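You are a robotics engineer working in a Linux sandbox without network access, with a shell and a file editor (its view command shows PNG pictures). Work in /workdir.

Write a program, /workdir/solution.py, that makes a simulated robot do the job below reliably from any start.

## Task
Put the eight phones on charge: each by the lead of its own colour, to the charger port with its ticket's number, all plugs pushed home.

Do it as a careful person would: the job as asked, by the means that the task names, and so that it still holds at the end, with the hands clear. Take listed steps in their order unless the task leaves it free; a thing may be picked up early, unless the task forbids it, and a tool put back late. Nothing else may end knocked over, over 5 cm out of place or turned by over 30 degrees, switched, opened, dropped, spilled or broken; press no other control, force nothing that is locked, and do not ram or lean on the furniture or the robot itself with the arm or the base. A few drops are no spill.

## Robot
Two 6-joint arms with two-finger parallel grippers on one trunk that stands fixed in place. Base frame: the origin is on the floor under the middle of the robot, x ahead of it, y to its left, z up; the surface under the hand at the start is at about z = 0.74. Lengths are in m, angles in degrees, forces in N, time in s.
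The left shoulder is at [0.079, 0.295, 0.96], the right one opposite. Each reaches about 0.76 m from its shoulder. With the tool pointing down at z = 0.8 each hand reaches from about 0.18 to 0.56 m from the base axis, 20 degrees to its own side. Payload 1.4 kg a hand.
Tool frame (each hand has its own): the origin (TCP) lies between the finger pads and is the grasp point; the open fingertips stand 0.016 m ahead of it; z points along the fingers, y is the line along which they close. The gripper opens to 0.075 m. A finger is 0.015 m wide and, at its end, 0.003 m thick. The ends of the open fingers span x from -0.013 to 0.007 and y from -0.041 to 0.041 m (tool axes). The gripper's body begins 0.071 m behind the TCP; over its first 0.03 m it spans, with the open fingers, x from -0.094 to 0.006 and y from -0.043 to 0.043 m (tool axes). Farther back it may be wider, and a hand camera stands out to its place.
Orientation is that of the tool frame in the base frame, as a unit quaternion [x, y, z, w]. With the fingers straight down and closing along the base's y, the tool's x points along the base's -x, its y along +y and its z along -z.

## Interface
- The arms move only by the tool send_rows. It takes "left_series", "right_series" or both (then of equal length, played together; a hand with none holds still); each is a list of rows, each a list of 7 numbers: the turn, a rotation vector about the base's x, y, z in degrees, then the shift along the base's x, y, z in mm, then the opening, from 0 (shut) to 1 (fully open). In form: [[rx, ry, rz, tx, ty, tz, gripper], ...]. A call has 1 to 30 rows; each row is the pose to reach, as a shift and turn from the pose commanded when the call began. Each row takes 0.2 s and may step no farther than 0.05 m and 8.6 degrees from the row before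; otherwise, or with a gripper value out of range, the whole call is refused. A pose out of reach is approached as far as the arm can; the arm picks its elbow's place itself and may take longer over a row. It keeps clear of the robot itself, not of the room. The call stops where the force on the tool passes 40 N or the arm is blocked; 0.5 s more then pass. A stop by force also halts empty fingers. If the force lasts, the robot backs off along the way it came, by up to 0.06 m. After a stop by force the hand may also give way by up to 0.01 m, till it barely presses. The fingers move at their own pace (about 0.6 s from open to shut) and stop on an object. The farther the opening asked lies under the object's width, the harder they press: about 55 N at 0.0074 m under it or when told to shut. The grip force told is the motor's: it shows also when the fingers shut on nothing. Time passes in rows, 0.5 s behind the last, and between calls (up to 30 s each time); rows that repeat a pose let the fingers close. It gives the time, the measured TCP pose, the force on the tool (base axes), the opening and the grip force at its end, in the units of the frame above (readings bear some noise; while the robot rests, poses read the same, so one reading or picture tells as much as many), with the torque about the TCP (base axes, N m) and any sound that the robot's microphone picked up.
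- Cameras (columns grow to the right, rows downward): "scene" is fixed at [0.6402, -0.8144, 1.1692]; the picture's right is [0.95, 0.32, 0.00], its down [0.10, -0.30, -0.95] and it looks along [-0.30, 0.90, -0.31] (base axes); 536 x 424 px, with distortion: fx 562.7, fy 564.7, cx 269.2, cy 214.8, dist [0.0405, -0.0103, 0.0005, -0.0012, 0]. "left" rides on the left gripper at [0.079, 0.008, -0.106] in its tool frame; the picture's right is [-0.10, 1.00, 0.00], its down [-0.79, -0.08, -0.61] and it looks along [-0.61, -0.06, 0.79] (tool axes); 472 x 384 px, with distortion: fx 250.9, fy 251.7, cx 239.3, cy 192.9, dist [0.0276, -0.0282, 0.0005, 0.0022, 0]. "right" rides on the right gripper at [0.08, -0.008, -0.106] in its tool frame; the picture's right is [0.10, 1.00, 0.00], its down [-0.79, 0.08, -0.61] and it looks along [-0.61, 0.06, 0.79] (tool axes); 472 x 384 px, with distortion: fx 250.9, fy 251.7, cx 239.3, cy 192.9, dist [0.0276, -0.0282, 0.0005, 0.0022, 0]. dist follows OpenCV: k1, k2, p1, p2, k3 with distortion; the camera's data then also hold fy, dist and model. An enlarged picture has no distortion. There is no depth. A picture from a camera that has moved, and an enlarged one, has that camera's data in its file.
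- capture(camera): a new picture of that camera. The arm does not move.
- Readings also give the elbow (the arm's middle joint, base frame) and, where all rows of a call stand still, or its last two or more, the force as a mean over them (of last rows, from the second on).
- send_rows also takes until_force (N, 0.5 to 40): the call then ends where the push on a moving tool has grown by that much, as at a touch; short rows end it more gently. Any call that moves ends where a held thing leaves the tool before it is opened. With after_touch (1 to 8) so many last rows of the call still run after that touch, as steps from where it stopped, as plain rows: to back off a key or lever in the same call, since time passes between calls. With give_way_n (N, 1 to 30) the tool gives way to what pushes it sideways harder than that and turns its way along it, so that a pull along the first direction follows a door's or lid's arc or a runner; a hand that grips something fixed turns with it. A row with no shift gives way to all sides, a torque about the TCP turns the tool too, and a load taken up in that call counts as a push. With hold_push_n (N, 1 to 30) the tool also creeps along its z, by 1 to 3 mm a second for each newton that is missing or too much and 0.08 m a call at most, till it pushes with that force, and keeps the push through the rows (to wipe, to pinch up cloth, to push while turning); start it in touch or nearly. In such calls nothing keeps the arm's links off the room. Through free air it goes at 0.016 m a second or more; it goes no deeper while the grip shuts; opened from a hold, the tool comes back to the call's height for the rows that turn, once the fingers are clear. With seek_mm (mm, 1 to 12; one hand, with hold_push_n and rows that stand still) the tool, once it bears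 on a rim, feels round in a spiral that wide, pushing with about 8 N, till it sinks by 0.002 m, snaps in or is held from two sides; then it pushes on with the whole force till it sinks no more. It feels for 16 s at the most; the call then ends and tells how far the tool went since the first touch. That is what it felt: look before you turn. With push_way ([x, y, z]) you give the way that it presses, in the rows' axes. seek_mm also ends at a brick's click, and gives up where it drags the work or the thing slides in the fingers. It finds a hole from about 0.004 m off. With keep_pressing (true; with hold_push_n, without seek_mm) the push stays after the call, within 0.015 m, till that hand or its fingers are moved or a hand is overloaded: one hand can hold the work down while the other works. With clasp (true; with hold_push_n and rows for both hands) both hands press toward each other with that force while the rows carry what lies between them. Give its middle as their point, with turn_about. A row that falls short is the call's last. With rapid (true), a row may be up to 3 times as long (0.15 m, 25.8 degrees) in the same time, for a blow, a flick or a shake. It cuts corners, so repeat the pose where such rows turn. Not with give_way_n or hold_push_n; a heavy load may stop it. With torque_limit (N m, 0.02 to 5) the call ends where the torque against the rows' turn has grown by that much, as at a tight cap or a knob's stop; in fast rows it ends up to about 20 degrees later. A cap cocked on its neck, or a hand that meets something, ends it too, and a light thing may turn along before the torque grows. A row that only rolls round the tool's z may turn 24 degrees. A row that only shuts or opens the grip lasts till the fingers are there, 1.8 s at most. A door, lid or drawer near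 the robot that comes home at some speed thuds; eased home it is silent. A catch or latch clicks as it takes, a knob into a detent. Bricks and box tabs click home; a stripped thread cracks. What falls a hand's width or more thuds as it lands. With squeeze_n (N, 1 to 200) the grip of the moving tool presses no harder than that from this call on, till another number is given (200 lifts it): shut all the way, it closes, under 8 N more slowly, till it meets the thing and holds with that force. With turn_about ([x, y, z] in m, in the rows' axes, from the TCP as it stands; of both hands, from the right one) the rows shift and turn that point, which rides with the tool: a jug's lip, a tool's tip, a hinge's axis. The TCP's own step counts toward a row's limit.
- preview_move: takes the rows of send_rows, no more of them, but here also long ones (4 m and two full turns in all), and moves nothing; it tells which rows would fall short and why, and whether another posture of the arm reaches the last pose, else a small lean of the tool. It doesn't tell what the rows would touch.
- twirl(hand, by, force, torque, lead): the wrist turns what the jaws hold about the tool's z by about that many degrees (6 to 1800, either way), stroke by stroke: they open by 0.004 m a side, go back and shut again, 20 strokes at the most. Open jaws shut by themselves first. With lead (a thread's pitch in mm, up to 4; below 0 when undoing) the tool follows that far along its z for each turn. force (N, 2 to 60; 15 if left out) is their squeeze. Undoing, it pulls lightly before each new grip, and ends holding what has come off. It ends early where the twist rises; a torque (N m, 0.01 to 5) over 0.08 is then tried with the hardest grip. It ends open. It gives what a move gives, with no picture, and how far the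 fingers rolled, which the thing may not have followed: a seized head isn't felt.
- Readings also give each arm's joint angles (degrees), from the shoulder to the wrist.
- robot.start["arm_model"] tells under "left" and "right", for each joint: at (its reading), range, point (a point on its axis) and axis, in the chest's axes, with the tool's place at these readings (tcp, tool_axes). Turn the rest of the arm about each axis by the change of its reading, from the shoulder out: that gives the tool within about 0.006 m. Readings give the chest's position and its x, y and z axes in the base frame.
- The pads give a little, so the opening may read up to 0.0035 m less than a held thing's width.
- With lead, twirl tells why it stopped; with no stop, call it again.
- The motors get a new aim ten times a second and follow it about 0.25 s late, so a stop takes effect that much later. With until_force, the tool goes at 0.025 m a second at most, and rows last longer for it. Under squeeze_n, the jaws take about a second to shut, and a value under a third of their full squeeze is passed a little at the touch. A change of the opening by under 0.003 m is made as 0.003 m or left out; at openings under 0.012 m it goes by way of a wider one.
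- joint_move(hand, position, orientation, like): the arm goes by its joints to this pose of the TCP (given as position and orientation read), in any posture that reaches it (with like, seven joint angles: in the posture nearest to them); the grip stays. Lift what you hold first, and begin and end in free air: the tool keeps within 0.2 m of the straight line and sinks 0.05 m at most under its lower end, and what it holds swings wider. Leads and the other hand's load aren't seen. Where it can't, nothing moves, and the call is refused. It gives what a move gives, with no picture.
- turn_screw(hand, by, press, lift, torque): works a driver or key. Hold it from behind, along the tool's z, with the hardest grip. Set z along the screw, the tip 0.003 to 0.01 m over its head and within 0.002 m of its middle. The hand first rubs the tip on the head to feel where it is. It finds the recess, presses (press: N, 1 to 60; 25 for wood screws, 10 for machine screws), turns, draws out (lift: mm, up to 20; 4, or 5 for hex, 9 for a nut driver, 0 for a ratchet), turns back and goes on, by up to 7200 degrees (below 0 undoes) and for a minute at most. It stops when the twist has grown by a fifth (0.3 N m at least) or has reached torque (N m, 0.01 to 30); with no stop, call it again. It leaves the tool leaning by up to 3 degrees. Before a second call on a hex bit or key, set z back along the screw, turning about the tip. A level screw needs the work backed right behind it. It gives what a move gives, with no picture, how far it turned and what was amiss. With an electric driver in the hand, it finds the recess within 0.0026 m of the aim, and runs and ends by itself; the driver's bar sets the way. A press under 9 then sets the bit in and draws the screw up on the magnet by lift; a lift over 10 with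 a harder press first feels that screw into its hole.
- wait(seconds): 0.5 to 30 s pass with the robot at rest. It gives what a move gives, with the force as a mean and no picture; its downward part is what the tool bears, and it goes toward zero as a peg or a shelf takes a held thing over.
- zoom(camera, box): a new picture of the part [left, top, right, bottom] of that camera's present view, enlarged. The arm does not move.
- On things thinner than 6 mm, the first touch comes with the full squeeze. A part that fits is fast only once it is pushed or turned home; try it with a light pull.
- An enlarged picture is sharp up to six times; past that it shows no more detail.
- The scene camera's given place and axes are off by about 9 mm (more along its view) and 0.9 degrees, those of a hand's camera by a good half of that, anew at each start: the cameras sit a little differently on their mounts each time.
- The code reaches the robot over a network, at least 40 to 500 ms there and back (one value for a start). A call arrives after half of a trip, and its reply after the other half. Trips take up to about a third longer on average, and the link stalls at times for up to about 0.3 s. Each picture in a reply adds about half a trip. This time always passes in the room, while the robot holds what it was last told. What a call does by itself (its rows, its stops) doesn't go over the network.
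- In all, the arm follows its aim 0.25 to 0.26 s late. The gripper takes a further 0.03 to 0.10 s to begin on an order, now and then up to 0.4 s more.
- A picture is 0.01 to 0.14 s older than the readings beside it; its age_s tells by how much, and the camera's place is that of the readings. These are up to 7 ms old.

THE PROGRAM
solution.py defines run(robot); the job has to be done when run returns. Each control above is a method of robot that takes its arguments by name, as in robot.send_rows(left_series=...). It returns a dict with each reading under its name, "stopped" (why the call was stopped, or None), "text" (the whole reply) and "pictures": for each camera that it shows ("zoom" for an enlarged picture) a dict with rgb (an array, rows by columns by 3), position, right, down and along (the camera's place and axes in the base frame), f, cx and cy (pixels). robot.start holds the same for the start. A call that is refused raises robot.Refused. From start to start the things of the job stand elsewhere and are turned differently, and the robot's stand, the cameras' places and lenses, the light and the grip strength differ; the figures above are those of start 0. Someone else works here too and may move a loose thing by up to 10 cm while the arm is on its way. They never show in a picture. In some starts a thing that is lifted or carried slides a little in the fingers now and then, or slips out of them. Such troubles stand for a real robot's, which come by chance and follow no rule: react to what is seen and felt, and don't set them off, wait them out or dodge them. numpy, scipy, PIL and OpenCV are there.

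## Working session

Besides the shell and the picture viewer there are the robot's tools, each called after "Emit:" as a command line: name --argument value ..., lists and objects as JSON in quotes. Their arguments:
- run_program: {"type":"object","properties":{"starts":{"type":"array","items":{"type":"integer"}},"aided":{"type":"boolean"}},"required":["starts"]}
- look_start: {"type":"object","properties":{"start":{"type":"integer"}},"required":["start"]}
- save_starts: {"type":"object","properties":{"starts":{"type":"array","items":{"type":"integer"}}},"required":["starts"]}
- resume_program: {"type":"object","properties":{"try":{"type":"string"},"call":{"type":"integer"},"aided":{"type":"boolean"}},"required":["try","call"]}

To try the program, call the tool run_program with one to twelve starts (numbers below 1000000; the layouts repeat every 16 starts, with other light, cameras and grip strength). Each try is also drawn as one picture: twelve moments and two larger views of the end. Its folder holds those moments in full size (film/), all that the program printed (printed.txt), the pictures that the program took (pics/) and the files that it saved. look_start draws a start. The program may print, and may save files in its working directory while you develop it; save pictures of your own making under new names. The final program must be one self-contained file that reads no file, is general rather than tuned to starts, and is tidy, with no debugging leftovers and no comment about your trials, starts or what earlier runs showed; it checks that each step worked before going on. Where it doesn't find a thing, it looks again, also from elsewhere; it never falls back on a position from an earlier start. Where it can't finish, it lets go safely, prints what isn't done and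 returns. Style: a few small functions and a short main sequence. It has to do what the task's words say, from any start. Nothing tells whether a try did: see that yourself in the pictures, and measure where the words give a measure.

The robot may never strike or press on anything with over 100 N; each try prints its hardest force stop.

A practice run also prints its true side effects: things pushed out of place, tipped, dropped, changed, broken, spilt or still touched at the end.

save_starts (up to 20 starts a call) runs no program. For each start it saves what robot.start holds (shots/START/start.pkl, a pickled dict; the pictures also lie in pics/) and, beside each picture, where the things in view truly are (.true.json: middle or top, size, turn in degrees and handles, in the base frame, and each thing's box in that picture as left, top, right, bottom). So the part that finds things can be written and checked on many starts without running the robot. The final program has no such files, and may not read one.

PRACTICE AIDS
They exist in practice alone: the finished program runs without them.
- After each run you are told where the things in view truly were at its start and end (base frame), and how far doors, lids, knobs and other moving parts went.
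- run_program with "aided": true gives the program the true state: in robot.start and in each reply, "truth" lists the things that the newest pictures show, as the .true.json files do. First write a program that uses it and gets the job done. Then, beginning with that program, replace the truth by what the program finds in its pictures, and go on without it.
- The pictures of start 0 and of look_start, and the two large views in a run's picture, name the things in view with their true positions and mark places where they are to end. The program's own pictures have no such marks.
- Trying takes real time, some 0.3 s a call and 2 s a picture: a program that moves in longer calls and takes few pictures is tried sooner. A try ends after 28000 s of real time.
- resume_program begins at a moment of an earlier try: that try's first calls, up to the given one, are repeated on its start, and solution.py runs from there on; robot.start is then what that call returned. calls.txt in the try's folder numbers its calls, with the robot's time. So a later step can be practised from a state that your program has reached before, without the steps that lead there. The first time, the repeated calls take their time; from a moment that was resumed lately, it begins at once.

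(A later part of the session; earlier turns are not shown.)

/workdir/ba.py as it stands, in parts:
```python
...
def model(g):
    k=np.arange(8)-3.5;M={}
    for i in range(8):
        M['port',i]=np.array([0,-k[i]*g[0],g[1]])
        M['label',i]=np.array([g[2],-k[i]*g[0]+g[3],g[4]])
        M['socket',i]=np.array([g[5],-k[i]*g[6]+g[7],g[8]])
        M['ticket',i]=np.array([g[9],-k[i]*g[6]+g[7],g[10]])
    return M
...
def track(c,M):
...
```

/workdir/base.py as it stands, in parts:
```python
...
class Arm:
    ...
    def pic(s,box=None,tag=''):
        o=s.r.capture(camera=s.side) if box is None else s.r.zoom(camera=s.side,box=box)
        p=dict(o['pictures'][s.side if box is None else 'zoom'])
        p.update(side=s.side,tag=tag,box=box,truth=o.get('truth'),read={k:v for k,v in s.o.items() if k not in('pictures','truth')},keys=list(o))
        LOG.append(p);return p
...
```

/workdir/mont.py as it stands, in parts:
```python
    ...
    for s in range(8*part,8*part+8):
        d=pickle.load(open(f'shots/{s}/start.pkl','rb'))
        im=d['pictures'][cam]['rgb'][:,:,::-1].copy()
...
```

```bash
cd /workdir; cat > t.py <<'E'
from ba import *
L=pickle.load(open('runs/005_start0/log.pkl','rb'));M=model(G)
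steps=[[0,0,0],[0,0,0],[0,0,1],[0,0,1],[0,0,1],[0,0,1],[0,0,-1],[0,0,-1],[0,0,-1],[0,0,-1],[0,0,-1],[0,1,0],[0,1,0],[0,1,0],[0,1,0],[0,-1,0],[0,-1,0],[0,-1,0],[0,-1,0],[0,-1,0],[0,-1,0],[3,0,0],[3,0,0],[3,0,0],[-3,0,0],[-3,0,0],[-3,0,0],[0,0,0]]
cum=np.cumsum(steps,0);ref=None
for p,cm in zip([p for p in L if p['tag']=='step'],cum):
    c0=Cam(p);c0.t-=[.53,.134,.735];c,ob=track(c0,M)
    tipc=np.array([0,0,0.148])
    a=c0.t+c0.R@tipc;b=c.t+c.R@tipc
    if ref is None: ref=(a,b,c.R,c0.R,np.array(p['read']['left_position']))
    print(cm,'pos',((p['read']['left_position']-ref[4])*1e3).round(1),'read',((a-ref[0])*1e3).round(2),'true',((b-ref[1])*1e3).round(2),Rot.from_matrix(c0.R@ref[3].T).as_rotvec(degrees=True).round(2),Rot.from_matrix(c.R@ref[2].T).as_rotvec(degrees=True).round(2),len(ob),p['read']['time_s'])
ims=[p['rgb'][::-1,::-1] for p in L if p['tag']=='plug' and p['box']]+[L[-1]['rgb']]
ims=[cv2.resize(i,(660,537)) for i in ims];ims.append(ims[0]*0)
cv2.imwrite('v/a.png',np.vstack([np.hstack(ims[:3]),np.hstack(ims[3:])])[:,:,::-1])
E
python3 t.py
```

```text
[0 0 0] pos [0. 0. 0.] read [0. 0. 0.] true [0. 0. 0.] [0. 0. 0.] [0. 0. 0.] 10 3.5
[0 0 0] pos [0. 0. 0.] read [-0.    0.   -0.11] true [-0.01  0.02 -0.04] [-0.  0.  0.] [ 0.   -0.02  0.01] 10 4.6
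[0 0 1] pos [-0.7  1.2 -0.3] read [-0.49  1.21 -0.5 ] true [-0.68  0.81 -0.6 ] [0.08 0.08 0.05] [0.06 0.05 0.02] 10 5.7
[0 0 2] pos [-1.1  0.3 -0.1] read [-1.2   0.26  0.12] true [-1.14  0.98 -0.19] [ 0.07  0.08 -0.05] [0.07 0.06 0.02] 10 6.7
[0 0 3] pos [-0.8  0.5  0.7] read [-1.03  0.52  0.74] true [-1.04  0.98  0.41] [ 0.06  0.02 -0.02] [0.07 0.03 0.02] 10 7.8
[0 0 4] pos [-0.9  0.8  1. ] read [-0.97  0.87  1.05] true [-1.22  1.04  0.73] [ 0.07  0.06 -0.  ] [0.07 0.06 0.03] 10 8.9
[0 0 3] pos [-1.2  0.4  0.8] read [-1.21  0.47  0.78] true [-1.33  1.1   0.67] [ 0.07  0.09 -0.05] [0.07 0.08 0.02] 10 9.9
[0 0 2] pos [-1.2  0.4  0.8] read [-1.32  0.48  0.77] true [-1.35  1.1   0.67] [ 0.08  0.1  -0.05] [0.08 0.08 0.03] 10 11.0
[0 0 1] pos [-0.5  0.2  0.3] read [-0.78  0.26  0.25] true [-0.57  0.94  0.46] [ 0.08  0.06 -0.06] [0.07 0.03 0.02] 10 12.1
[0 0 0] pos [-1.   0.8 -1. ] read [-1.34  0.83 -0.88] true [-1.02  1.02 -0.86] [ 0.07  0.12 -0.02] [0.08 0.02 0.03] 10 13.1
[ 0  0 -1] pos [-1.3  0.2 -2.1] read [-1.57  0.09 -2.22] true [-1.16  1.09 -2.13] [ 0.1   0.13 -0.1 ] [0.09 0.1  0.02] 10 14.2
[ 0  1 -1] pos [-2.2  0.8 -3. ] read [-2.57  0.73 -3.22] true [-2.21  1.26 -3.2 ] [ 0.11  0.22 -0.04] [0.13 0.15 0.05] 9 15.2
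[ 0  2 -1] pos [-1.9  2.8 -3.1] read [-2.15  2.98 -3.04] true [-2.    2.38 -3.29] [0.15 0.22 0.09] [0.22 0.13 0.12] 9 16.3
[ 0  3 -1] pos [-1.6  3.6 -3.1] read [-1.94  3.92 -3.24] true [-2.    3.3  -3.55] [0.21 0.22 0.12] [0.29 0.08 0.23] 9 17.4
[ 0  4 -1] pos [-1.7  3.6 -3.1] read [-2.04  3.92 -3.34] true [-2.02  3.33 -3.58] [0.21 0.22 0.12] [0.29 0.09 0.24] 9 18.4
[ 0  3 -1] pos [-1.7  3.6 -3.1] read [-2.05  3.93 -3.35] true [-2.05  3.38 -3.57] [0.21 0.23 0.12] [0.29 0.11 0.24] 9 19.5
[ 0  2 -1] pos [-2.9  2.6 -4.1] read [-3.4   2.38 -4.18] true [-3.17  3.62 -4.61] [ 0.22  0.33 -0.08] [0.3  0.2  0.25] 9 20.5
[ 0  1 -1] pos [-2.7  2.1 -3.9] read [-3.15  1.98 -3.99] true [-2.87  3.52 -4.41] [ 0.21  0.28 -0.12] [0.29 0.14 0.24] 9 21.6
[ 0  0 -1] pos [-2.7  0.4 -3.7] read [-2.54  0.67 -3.44] true [-2.24  2.24 -3.78] [ 0.18  0.18 -0.15] [0.21 0.07 0.15] 9 22.7
[ 0 -1 -1] pos [-1.3 -0.6 -3.2] read [-1.62 -0.23 -3.09] true [-1.15  1.38 -3.3 ] [ 0.11  0.07 -0.2 ] [0.14 0.05 0.04] 10 23.7
[ 0 -2 -1] pos [-2.6 -1.1 -3.6] read [-2.66 -1.25 -3.65] true [-2.46  0.83 -3.99] [ 0.14  0.19 -0.23] [0.13 0.23 0.  ] 9 24.8
[ 3 -2 -1] pos [ 0.6 -1.4 -2.4] read [ 0.59 -1.48 -2.29] true [ 1.08  0.04 -2.54] [ 0.07 -0.01 -0.16] [ 0.08 -0.13 -0.01] 10 25.9
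[ 6 -2 -1] pos [ 4.1 -1.2 -2.1] read [ 3.96 -1.38 -1.86] true [ 5.35 -0.43  3.06] [ 0.08 -0.07 -0.08] [-1.49 -3.25  1.05] 0 26.9
[ 9 -2 -1] pos [ 6.9 -1.1 -1.5] read [ 6.88 -0.88 -1.67] true [8.26 0.07 3.25] [ 0.06 -0.15  0.02] [-1.52 -3.34  1.15] 0 28.0
[ 6 -2 -1] pos [ 3.7 -0.7 -3.6] read [ 3.31 -0.8  -3.48] true [ 3.58 -0.41 -4.18] [ 0.18  0.24 -0.05] [0.2  0.16 0.05] 10 29.1
[ 3 -2 -1] pos [ 0.3 -1.3 -3.8] read [-0.15 -1.14 -3.94] true [ 0.33  0.36 -4.58] [ 0.18  0.36 -0.15] [0.22 0.36 0.07] 9 30.1
[ 0 -2 -1] pos [-3.1 -1.4 -3.9] read [-3.09 -1.03 -4.13] true [-3.04  0.75 -4.65] [ 0.19  0.39 -0.16] [0.2  0.4  0.05] 9 31.2
[ 0 -2 -1] pos [-3.1 -1.4 -3.8] read [-3.19 -1.04 -4.03] true [-3.14  0.69 -4.61] [ 0.19  0.39 -0.16] [0.21 0.39 0.05] 9 34.8
```

View /workdir/v/a.png

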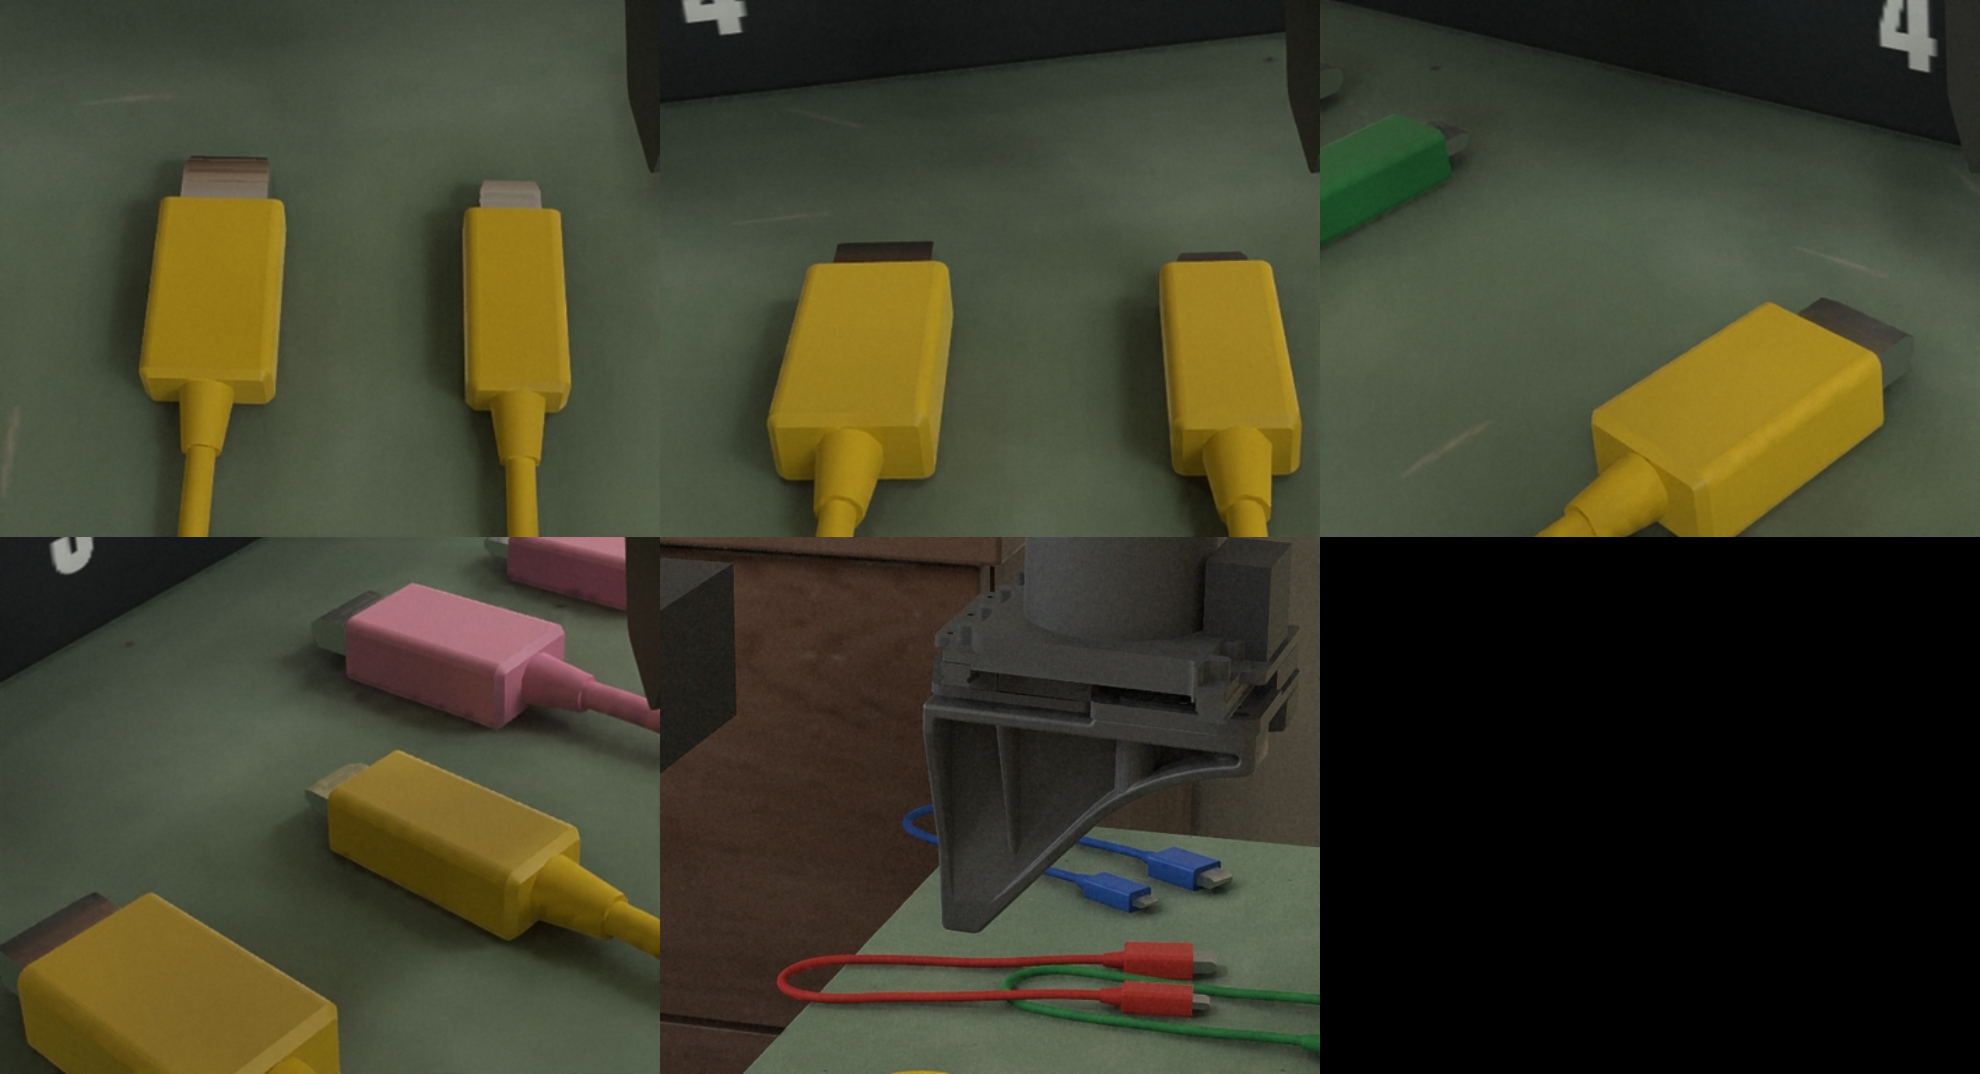

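```bash
cd /workdir; cat > t.py <<'E'
from geo import *
ims=[]
for s in range(16):
    d=pickle.load(open(f'shots/{s}/start.pkl','rb'))
    H=np.zeros((300,300,3));N=np.zeros((300,300))
    for c in('left','right'):
        im=d['pictures'][c]['rgb'][:300].astype(float)
        ok=(cv2.morphologyEx(im,cv2.MORPH_GRADIENT,np.ones((3,3))).max(2)<30)&(im.max(2)>60)
        v=im[ok];ch=v/v.max(1,keepdims=True)
        a=ch[:,0]-(ch[:,1]+ch[:,2])/2;b=(ch[:,1]-ch[:,2])*.866
        i=(150-b*145).astype(int);j=(150+a*145).astype(int)
        np.add.at(H,(i,j),v);np.add.at(N,(i,j),1)
    o=(H/np.maximum(N,1)[...,None]*1.3).clip(0,255).astype(np.uint8);cv2.putText(o,str(s),(5,20),0,.6,(255,255,255));o[0]=o[:,0]=80
    ims.append(o)
cv2.imwrite('v/a.png',np.vstack([np.hstack(ims[i:i+4]) for i in range(0,16,4)])[:,:,::-1])
E
python3 t.py
```

```text
(no output)
```

View /workdir/v/a.png

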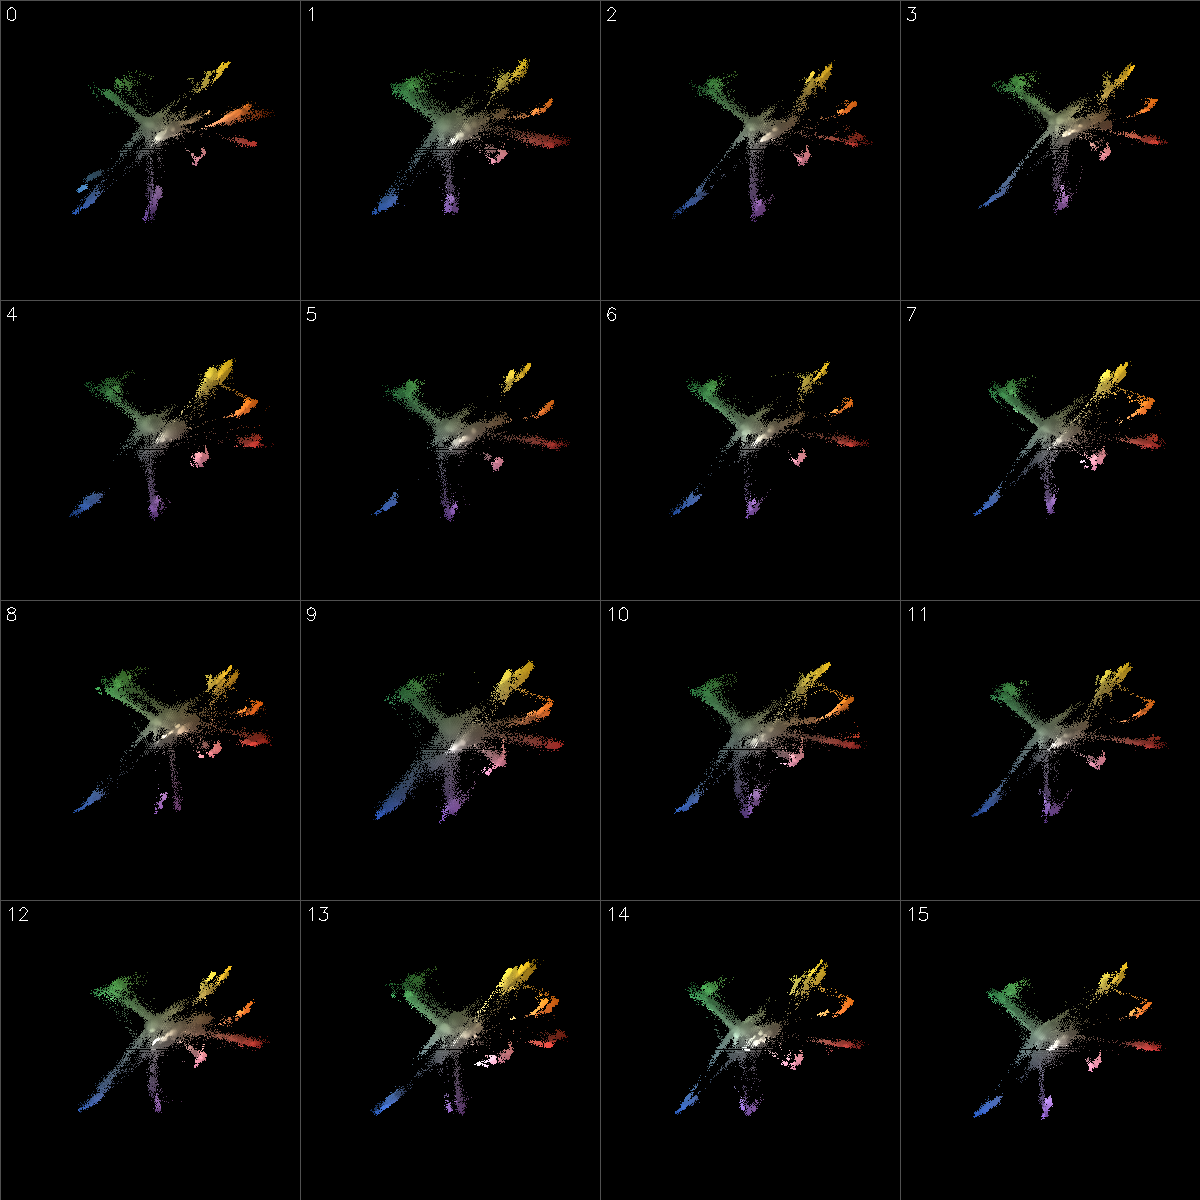

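```bash
cd /workdir; mkdir -p src; cat > src/a_core.py <<'E'
"""Put eight phones on charge.

All places are in the rack's frame: the origin lies on the table under the middle of the charger's
front, x runs into the rack, y along it to the left, z up. Each hand camera finds its own place
from the ports and labels, and each arm learns from that how far its readings are off.
"""
import cv2
import numpy as np
from scipy.optimize import linear_sum_assignment
from scipy.spatial.transform import Rotation

X, Y, Z = np.eye(3)
DEG = np.pi / 180
TABLE = 0.74

# The rack, slot by slot from the left.
ROW = (3.5 - np.arange(8)) * 0.086
MARKS = {
    "port": np.array([[0.0, y, 0.019] for y in ROW]),
    "label": np.array([[0.0158, y, 0.0379] for y in ROW]),
    "socket": np.array([[0.0463, y - 0.02935, 0.0583] for y in ROW]),
}
TICKETS = np.array([[0.0877, y - 0.02935, 0.0643] for y in ROW])

# The rear corner of the fingertips, in the tool's frame.
TIP = np.array([0.006, 0.0, 0.016])
OPENING = 0.075


class Trouble(Exception):
    """A step didn't work."""


# ---------------------------------------------------------------- geometry

def pose(turn=(0, 0, 0), shift=(0, 0, 0)):
    matrix = np.eye(4)
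    matrix[:3, :3] = cv2.Rodrigues(np.array(turn, float))[0]
    matrix[:3, 3] = shift
    return matrix


def inverse(matrix):
    return np.linalg.inv(matrix)


def carry(matrix, points):
    return np.asarray(points) @ matrix[:3, :3].T + matrix[:3, 3]


def gap(start, goal):
    """The turn and the shift that lead from one pose to another, in the outer frame's axes."""
    turn = Rotation.from_matrix(goal[:3, :3] @ start[:3, :3].T).as_rotvec()
    return np.r_[turn, goal[:3, 3] - start[:3, 3]]


def shifted(matrix, shift):
    return pose(shift=shift) @ matrix


def hand_pose(tip, pitch, yaw=0.0):
    """The tool with its fingertips at a place, leaning forward from straight down by pitch."""
    return pose(Z * yaw, tip) @ pose(Y * (np.pi - pitch)) @ pose(shift=-TIP)


def refine(mean, cov, misfit, start=None, scales=(30, 10, 4, 2, 2)):
    """The likeliest state and its covariance, from a prior and misfits in units of their noise."""
    state = np.array(mean if start is None else start, float)
    prior = info = np.linalg.inv(cov)
    for scale in scales:
        miss = misfit(state)
        slope = np.array([misfit(state + step) - miss for step in np.eye(len(state)) * 1e-6]).T * 1e6
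        weight = 1 / (1 + (miss / scale) ** 2)
        info = prior + slope.T @ (weight[:, None] * slope)
        state -= np.linalg.solve(info, slope.T @ (weight * miss) + prior @ (state - mean))
    return state, np.linalg.inv(info)


def peak_offset(before, at, after):
    return (before - after) / (2 * np.minimum(before - 2 * at + after, -1e-9))


# ---------------------------------------------------------------- pictures

class View:
    """A picture, its lens, and the pose of its camera."""

    def __init__(self, picture, place):
        self.rgb = picture["rgb"].astype(np.float32)
        self.focal = np.array([picture["f"], picture.get("fy", picture["f"])], float)
        self.centre = np.array([picture["cx"], picture["cy"]]) - 0.5
        self.dist = np.array(picture.get("dist", np.zeros(5)), float)
        self.place = place

    def project(self, points, place=None):
        local = carry(inverse(self.place if place is None else place), points)
        x, y = np.moveaxis(local[..., :2] / np.maximum(local[..., 2:], 1e-3), -1, 0)
        k1, k2, p1, p2, k3 = self.dist
        r2 = np.minimum(x * x + y * y, 2.0)
        grow = 1 + r2 * (k1 + r2 * (k2 + r2 * k3))
        u = x * grow + 2 * p1 * x * y + p2 * (r2 + 2 * x * x)
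        v = y * grow + 2 * p2 * x * y + p1 * (r2 + 2 * y * y)
        return np.stack([u, v], -1) * self.focal + self.centre

    def holds(self, pixels, margin=0):
        size = np.array(self.rgb.shape[1::-1])
        return np.all((pixels >= margin) & (pixels <= size - 1 - margin), axis=-1)

    def pixel_size(self, point):
        return max(carry(inverse(self.place), point)[2], 1e-3) / self.focal[0]

    def sample(self, pixels, image=None):
        return cv2.remap(self.rgb if image is None else image, pixels.astype(np.float32), None,
                         cv2.INTER_LINEAR)

    def flatten(self, points, image=None):
        """What the picture shows at a grid of places."""
        return self.sample(self.project(points), image)


def grid(centre, across, up, columns, rows):
    """Places round a centre, so many steps to each side."""
    a, b = np.meshgrid(np.arange(-columns, columns + 1), np.arange(-rows, rows + 1))
    return centre + a[..., None] * across + b[..., None] * up


def mark_pattern(kind, step):
    """How a mark of the rack looks, the part of it that counts, and its upright direction."""
    half, up = {"port": ((0.0105, 0.006), Z), "socket": ((0.0075, 0.0037), Z),
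                "label": ((0.020, 0.0155), X)}[kind]
    spots = np.abs(grid(0, X * step, Y * step, int(half[0] / step), int(half[1] / step)))

    def box(width, height):
        inside = np.clip((np.array([width, height]) / 2 - spots[..., :2]) / step + 0.5, 0, 1)
        return inside.prod(-1).astype(np.float32)

    if kind == "port":
        return box(0.0152, 0.0072) - 1.15 * box(0.0136, 0.0056), box(1, 1), up
    if kind == "socket":
        return -box(0.0092, 0.0036), box(1, 1), up
    return box(0.029, 0.026), 1 - np.ceil(box(0.017, 0.024)), up


def mark_scores(view, kind, centre, reach):
    """Places within reach (across, up) of a centre, and how like a mark the picture is at each."""
    size = view.pixel_size(centre)
    step = max(size / 2, 0.0004 if kind == "label" else 0.00015, min(reach) / 60)
    pattern, mask, up = mark_pattern(kind, step)
    tall = step / np.linalg.norm(view.project(centre + up * step) - view.project(centre))
    pattern = cv2.GaussianBlur(pattern, (0, 0), 0.7 * size / step, sigmaY=min(0.7 * tall / step, 8))
    columns, rows = (np.array(reach) / step).astype(int) + 1
    spots = grid(centre, Y * step, up * step, columns + pattern.shape[1] // 2, rows + pattern.shape[0] // 2)
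    flat = view.flatten(spots)
    flat = flat.max(2) if kind == "socket" else flat.mean(2)
    scores = cv2.matchTemplate(flat, pattern, cv2.TM_CCOEFF_NORMED, mask=mask)
    scores[~(np.abs(scores) <= 1)] = 0
    return grid(centre, Y * step, up * step, columns, rows), scores


def find_mark(view, kind, centre, reach):
    """The pixel of a mark that should lie within reach of a place, or None."""
    if not view.holds(view.project(centre), 4) or view.pixel_size(centre) * view.focal[0] < 0.05:
        return None
    spots, scores = mark_scores(view, kind, centre, (reach, reach))
    i, j = np.unravel_index(scores.argmax(), scores.shape)
    if scores[i, j] < 0.84 or not (0 < i < len(scores) - 1 and 0 < j < len(scores[0]) - 1):
        return None
    return view.project(spots[i, j] + (spots[i, j + 1] - spots[i, j]) * peak_offset(*scores[i, j - 1:j + 2])
                        + (spots[i + 1, j] - spots[i, j]) * peak_offset(*scores[i - 1:i + 2, j]))


def find_label_row(view):
    """The charger's labels, by slot, as the places where an uncalibrated view puts them."""
    ahead = view.place[:3, 3] * [1, 1, 0] + [0.32, 0, MARKS["label"][0, 2]]
    spots, scores = mark_scores(view, "label", ahead, (0.55, 0.16))
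    found = spots[(scores > 0.7) & (scores == cv2.dilate(scores, np.ones((11, 11))))]
    best = {}
    for first in found:
        for last in found:
            span = first - last
            if not (0.85 < span[1] / (ROW[0] - ROW[-1]) < 1.2 and abs(span[0]) < 0.4 * span[1]):
                continue
            apart = np.linalg.norm(np.linspace(first, last, 8)[:, None] - found, axis=2)
            row = {slot: found[d.argmin()] for slot, d in enumerate(apart) if d.min() < 0.022}
            if len(row) > len(best):
                best = row
    return best if len(best) >= 7 else None


def find_fingertip(view, pixel, reach):
    """The end of a dark finger near a pixel, against the mat. Fingers point up the picture."""
    red, green, blue = np.moveaxis(cv2.GaussianBlur(view.rgb, (0, 0), 1.0), -1, 0)
    mat = np.median(green[:int(pixel[1])])
    spread = np.maximum(np.maximum(red, green), blue) - np.minimum(np.minimum(red, green), blue)
    dark = (green < 0.78 * mat) & (green - (red + blue) / 2 < 0.07 * green) & (spread < 0.3 * green)
    count, parts = cv2.connectedComponents(cv2.morphologyEx(dark.astype(np.uint8), cv2.MORPH_OPEN, np.ones((3, 3))))
    columns = np.abs(np.arange(dark.shape[1]) - pixel[0]) < 2 * reach
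    rows, cols = np.nonzero(parts == np.bincount(parts[-1, columns], minlength=2)[1:].argmax() + 1)
    if not len(rows) or abs(rows.min() - pixel[1]) > reach:
        return None
    end = rows <= rows.min() + 2
    return np.array([cols[end].mean(), rows[end].mean() - 1.5])


# ---------------------------------------------------------------- the arms

class Arm:
    """One arm, with a running estimate of how its true pose differs from its readings."""

    JOINTS = [0, 1, 3, 4, 5, 6]
    # The estimate: joint offsets, sag under gravity, the camera's mount, the rack's place, play.
    OFFSET, SAG, MOUNT, RACK, PLAY = slice(0, 6), slice(6, 9), slice(9, 15), slice(15, 19), slice(19, 25)
    PLAY_SIZE = np.r_[[0.25 * DEG] * 3, [0.001] * 3]
    DOUBT = np.r_[[1.5 * DEG, 1.5 * DEG, 2 * DEG, 2.5 * DEG, 2 * DEG, 2 * DEG], [0.04, 0.06, 0.1],
                  [0.7 * DEG] * 3, [0.005, 0.005, 0.009], [8 * DEG, 0.05, 0.05, 0.004], PLAY_SIZE]

    def __init__(self, robot, side):
        self.robot, self.side, self.sign = robot, side, 1 if side == "left" else -1
        start, model = robot.start, robot.start["arm_model"][side]
        self.axes = np.array(model["axis"])[self.JOINTS]
        self.axes /= np.linalg.norm(self.axes, axis=1, keepdims=True)
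        self.points = np.array(model["point"])[self.JOINTS]
        self.home = np.array(model["at"])[self.JOINTS] * DEG
        self.limits = np.array(model["range"])[self.JOINTS] * DEG
        self.chest = pose(shift=start["chest position"])
        self.tool = pose(Rotation.from_matrix(np.array(model["tool_axes"]).T).as_rotvec(), model["tcp"])
        self.lens = start["pictures"][side]
        turn = Rotation.from_matrix(np.array([self.lens[k] for k in ("right", "down", "along")]).T)
        self.mount = inverse(self.chest @ self.tool) @ pose(turn.as_rotvec(), self.lens["position"])
        self.state, self.cov = np.zeros(25), np.diag(self.DOUBT ** 2)
        self.state[self.RACK] = [0, 0.52, 0.1, TABLE]
        self.joints, self.reply, self.opening = self.home, start, OPENING

    def chain(self, joints):
        """The tool's pose in the base frame, and each joint's axis and a point on it."""
        link, axes, points = self.chest, [], []
        for axis, point, angle in zip(self.axes, self.points, joints - self.home):
            axes.append(link[:3, :3] @ axis)
            points.append(carry(link, point))
            turn = pose(axis * angle)
            turn[:3, 3] = point - turn[:3, :3] @ point
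            link = link @ turn
        return link @ self.tool, np.array(axes), np.array(points)

    def levers(self, joints):
        tool, axes, points = self.chain(joints)
        weight = (tool[:3, 3] + points[5]) / 2
        return (np.cross(weight - points[1:4], -Z) * axes[1:4]).sum(1) - [0.35, 0.25, 0.0]

    def base(self, state=None):
        """The robot's base frame, seen from the rack."""
        rack = (self.state if state is None else state)[self.RACK]
        return inverse(pose(Z * rack[0], rack[1:]))

    def true_pose(self, joints=None, state=None, levers=None):
        joints = self.joints if joints is None else joints
        state = self.state if state is None else state
        levers = self.levers(joints) if levers is None else levers
        bent = joints + state[self.OFFSET] + np.r_[0, state[self.SAG] * levers, 0, 0]
        return self.base(state) @ self.chain(bent)[0] @ pose(*state[self.PLAY].reshape(2, 3))

    def camera_on_tool(self, state=None):
        return self.mount @ pose(*(self.state if state is None else state)[self.MOUNT].reshape(2, 3))

    def camera(self):
        return self.true_pose() @ self.camera_on_tool()

    def solve(self, goal):
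        """The joint readings at which the tool truly has a pose, or None if it is out of reach."""
        joints = np.array([0, 30, 100, 30, 90, 0]) * DEG
        for _ in range(30):
            miss = gap(self.true_pose(joints), goal)
            if np.abs(miss).max() < 2e-5:
                inside = (joints > self.limits[:, 0] + 3 * DEG) & (joints < self.limits[:, 1] - 3 * DEG)
                return joints if inside.all() and joints[2] > 28 * DEG else None
            tool, axes, points = self.chain(joints)
            turn = self.base()[:3, :3].T
            slope = np.hstack([axes @ turn, np.cross(axes, tool[:3, 3] - points) @ turn]).T
            step = np.linalg.solve(slope.T @ slope + 1e-6 * np.eye(6), slope.T @ miss)
            joints = joints + step / max(1, np.abs(step).max() / 0.4)
        return None

    def note(self, reply):
        """Take in new readings. The farther the arm went, the less is known of its play."""
        joints = np.array(reply[self.side + "_joint angles"])[self.JOINTS] * DEG
        keep = np.ones(25)
        keep[self.PLAY] = 0.85 * np.exp(-np.abs(joints - self.joints).max() / (25 * DEG))
        self.state = self.state * keep
        self.cov = self.cov * np.outer(keep, keep) + np.diag((1 - keep ** 2) * self.DOUBT ** 2)
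        self.joints, self.reply = joints, reply
        return reply

    def reading(self, name):
        return np.array(self.reply[f"{self.side}_{name}"])

    def send(self, steps, **options):
        """Play turns and shifts (base axes, from the pose now commanded) as rows."""
        rows = [[*(step[:3] / DEG), *(step[3:] * 1000), self.opening / OPENING] for step in steps]
        rows = [[round(float(value), 4) for value in row] for row in rows]
        return self.note(self.robot.send_rows(**{self.side + "_series": rows}, **options))

    def move(self, *goals, speed=0.035, rest=0, **options):
        """Go through true poses in straight lines."""
        start, steps = self.chain(self.joints)[0], [np.zeros(6)]
        for goal in goals:
            joints = self.solve(goal)
            if joints is None:
                raise Trouble("out of reach")
            step = gap(start, self.chain(joints)[0])
            way = step - steps[-1]
            count = max(np.linalg.norm(way[:3]) / (7.5 * DEG), np.linalg.norm(way[3:]) / speed)
            steps.extend(np.linspace(steps[-1], step, int(count) + 2)[1:])
        steps = steps[1:] + steps[-1:] * rest
        if len(steps) > 30:
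            self.send(steps[:20], **options)
            return self.move(goals[-1], speed=speed, rest=rest, **options)
        return self.send(steps, **options)

    def set_opening(self, width, **options):
        self.opening = width
        return self.send([np.zeros(6)], **options)

    def learn(self, view, points, pixels, noise):
        """Correct the estimate so that known places fall on their pixels."""
        levers = self.levers(self.joints)

        def misfit(state):
            place = self.true_pose(state=state, levers=levers) @ self.camera_on_tool(state)
            return (view.project(points, place) - pixels).ravel() / noise
        return refine(self.state, self.cov, misfit)

    def locate(self, view):
        """Find the camera's place from the marks in its picture. Gives how many it found."""
        settled, found = (self.state, self.cov), []
        for reach, kinds in ((0.012, ["label"]), (0.005, MARKS), (0.002, MARKS)):
            marks = [(point, find_mark(view, kind, point, reach)) for kind in kinds for point in MARKS[kind]]
            found = [(point, pixel) for point, pixel in marks if pixel is not None]
            if found:
                self.state, self.cov = settled
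                self.state, self.cov = self.learn(view, *map(np.array, zip(*found)), 0.2)
                view.place = self.camera()
        return len(found)

    def look(self):
        view = View(self.robot.capture(camera=self.side)["pictures"][self.side], self.camera())
        view.marks = self.locate(view)
        return view

    def zoom(self, point, times):
        """An enlarged picture round a place."""
        view = View(self.lens, self.camera())
        size = np.array(view.rgb.shape[1::-1])
        corner = np.clip(view.project(point) - size / times / 2, 0, size - size / times)
        box = [int(value) for value in (*corner, *(corner + size / times))]
        return View(self.robot.zoom(camera=self.side, box=box)["pictures"]["zoom"], view.place)

    def find_rack(self):
        """Look along the whole charger, from several places if need be."""
        for x, y in ((0.33, 0.1), (0.30, 0.18), (0.30, 0.02), (0.26, 0.1), (0.26, 0.24), (0.26, -0.06)):
            goal = self.base() @ hand_pose([x, y, 0.93], 35 * DEG)
            if self.solve(goal) is None:
                continue
            self.move(goal, rest=1)
            view = View(self.robot.capture(camera=self.side)["pictures"][self.side], self.camera())
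            row = find_label_row(view)
            if row is None:
                continue
            before = self.state.copy(), self.cov
            pixels = view.project(np.array(list(row.values())))
            self.state[self.RACK][1:3] += (row[0] + row[7])[:2] / 2 - [MARKS["label"][0, 0], 0]
            guess = self.state.copy()
            self.state = self.learn(view, MARKS["label"][list(row)], pixels, 0.5)[0]
            view.place, self.state = self.camera(), guess
            if self.locate(view) >= 8:
                return view
            self.state, self.cov = before
        raise Trouble("the charger wasn't found")

    def find_fingers(self):
        """Find how the camera sits on the hand from where it sees the open fingertips."""
        corners = TIP + np.outer([-1, 1], Y) * (self.reading("width") / 2 + 0.001)
        view = self.zoom(carry(self.true_pose(), TIP), 2.2)
        expected = view.project(corners, self.camera_on_tool())
        pixels = [find_fingertip(view, pixel, 70) for pixel in expected]
        if any(pixel is None for pixel in pixels):
            return False

        def misfit(state):
            return (view.project(corners, self.camera_on_tool(state)) - pixels).ravel() / 0.8
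        state, cov = refine(self.state, self.cov, misfit, scales=(1e3,) * 3)
        if np.abs(misfit(state)).max() > 3 or np.abs(state[self.MOUNT][3:]).max() > 0.03:
            return False
        self.state, self.cov = state, cov
        return True
E
cat > src/dbg.py <<'E'


# ---- development only
import pickle, time
LOG = []
class Spy:
    def __init__(s, robot):
        s.r = robot; s.start = robot.start; s.Refused = robot.Refused; s.n = 0; s.arms = []; s.truth = None; s.tag = ''; s.t = 0
    def __getattr__(s, name):
        def call(**kw):
            o = getattr(s.r, name)(**kw); s.n += 1
            if o.get('truth'): s.truth = o['truth']
            s.t = o.get('time_s', s.t)
            if name in ('capture', 'zoom'):
                a = [a for a in s.arms if a.side == kw['camera']]
                p = dict(list(o['pictures'].values())[0], n=s.n, tag=s.tag, side=kw['camera'], box=kw.get('box'), truth=o.get('truth'))
                if a: p.update(place=a[0].camera(), tool=a[0].true_pose(), state=a[0].state.copy(), cov=a[0].cov.astype(np.float32), joints=a[0].joints, base=a[0].base(), width=a[0].opening)
                p['rgb'] = cv2.imencode('.png', p['rgb'])[1]
                LOG.append(p)
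            else:
                extra = [l for l in o['text'].split('\n') if not l.startswith(('left_', 'right_', 'chest', 'time_s', 'left joints', 'right joints', 'stops so far'))]
                if extra: print('   [%d]' % s.n, extra)
            return o
        return call
def dump(): pickle.dump(LOG, open('log.pkl', 'wb'))
def mm(v): return np.round(np.array(v) * 1000, 1).tolist()
def dg(v): return np.round(np.array(v) / DEG, 1).tolist()
def sixv(v): return f'{dg(v[:3])} {mm(v[3:])}'
E
cat > src/x1.py <<'E'
def run(robot):
    robot=Spy(robot); arms=[Arm(robot,s) for s in('left','right')]; robot.arms=arms
    try:
        for a in arms: a.move(a.base()@hand_pose([0.30,0.1+a.sign*0.33,0.93],20*DEG))
        for a in arms:
            robot.tag='rack';t0=time.process_time(); v=a.find_rack(); print(a.side,'rack',a.state[a.RACK],time.process_time()-t0)
            a.move(hand_pose([-0.17,a.sign*0.08,0.07],10*DEG),rest=1)
            robot.tag='fingers'; print('fingers',a.find_fingers(),sixv(a.state[a.MOUNT]))
            robot.tag='cal'
            for p,pitch,yaw in (([-0.17,0.08,0.07],10,0),([-0.05,0.04,0.08],30,0),([-0.12,0.13,0.13],10,0),([-0.05,0.2,0.08],30,0),([-0.1,0.28,0.06],30,-30),([-0.12,0.2,0.05],30,30)):
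                g=hand_pose(np.array(p)*[1,a.sign,1],pitch*DEG,yaw*DEG*a.sign)
                if a.solve(g) is None: print('unreachable',p); continue
                a.move(g,rest=1); T=a.true_pose(); t0=time.process_time(); v=a.look()
                print(p,'marks',v.marks,'move err',sixv(gap(g,T)),'pred err',sixv(gap(T,a.true_pose())),round(time.process_time()-t0,2))
            print(dg(a.state[:6]),a.state[6:9].round(3),sixv(a.state[a.MOUNT]),a.state[a.RACK].round(4))
            a.move(a.base()@hand_pose([0.30,0.1+a.sign*0.33,0.93],20*DEG))
    finally: dump()
E
cat src/a_core.py src/dbg.py src/x1.py > solution.py
```

```text
(no output)
```

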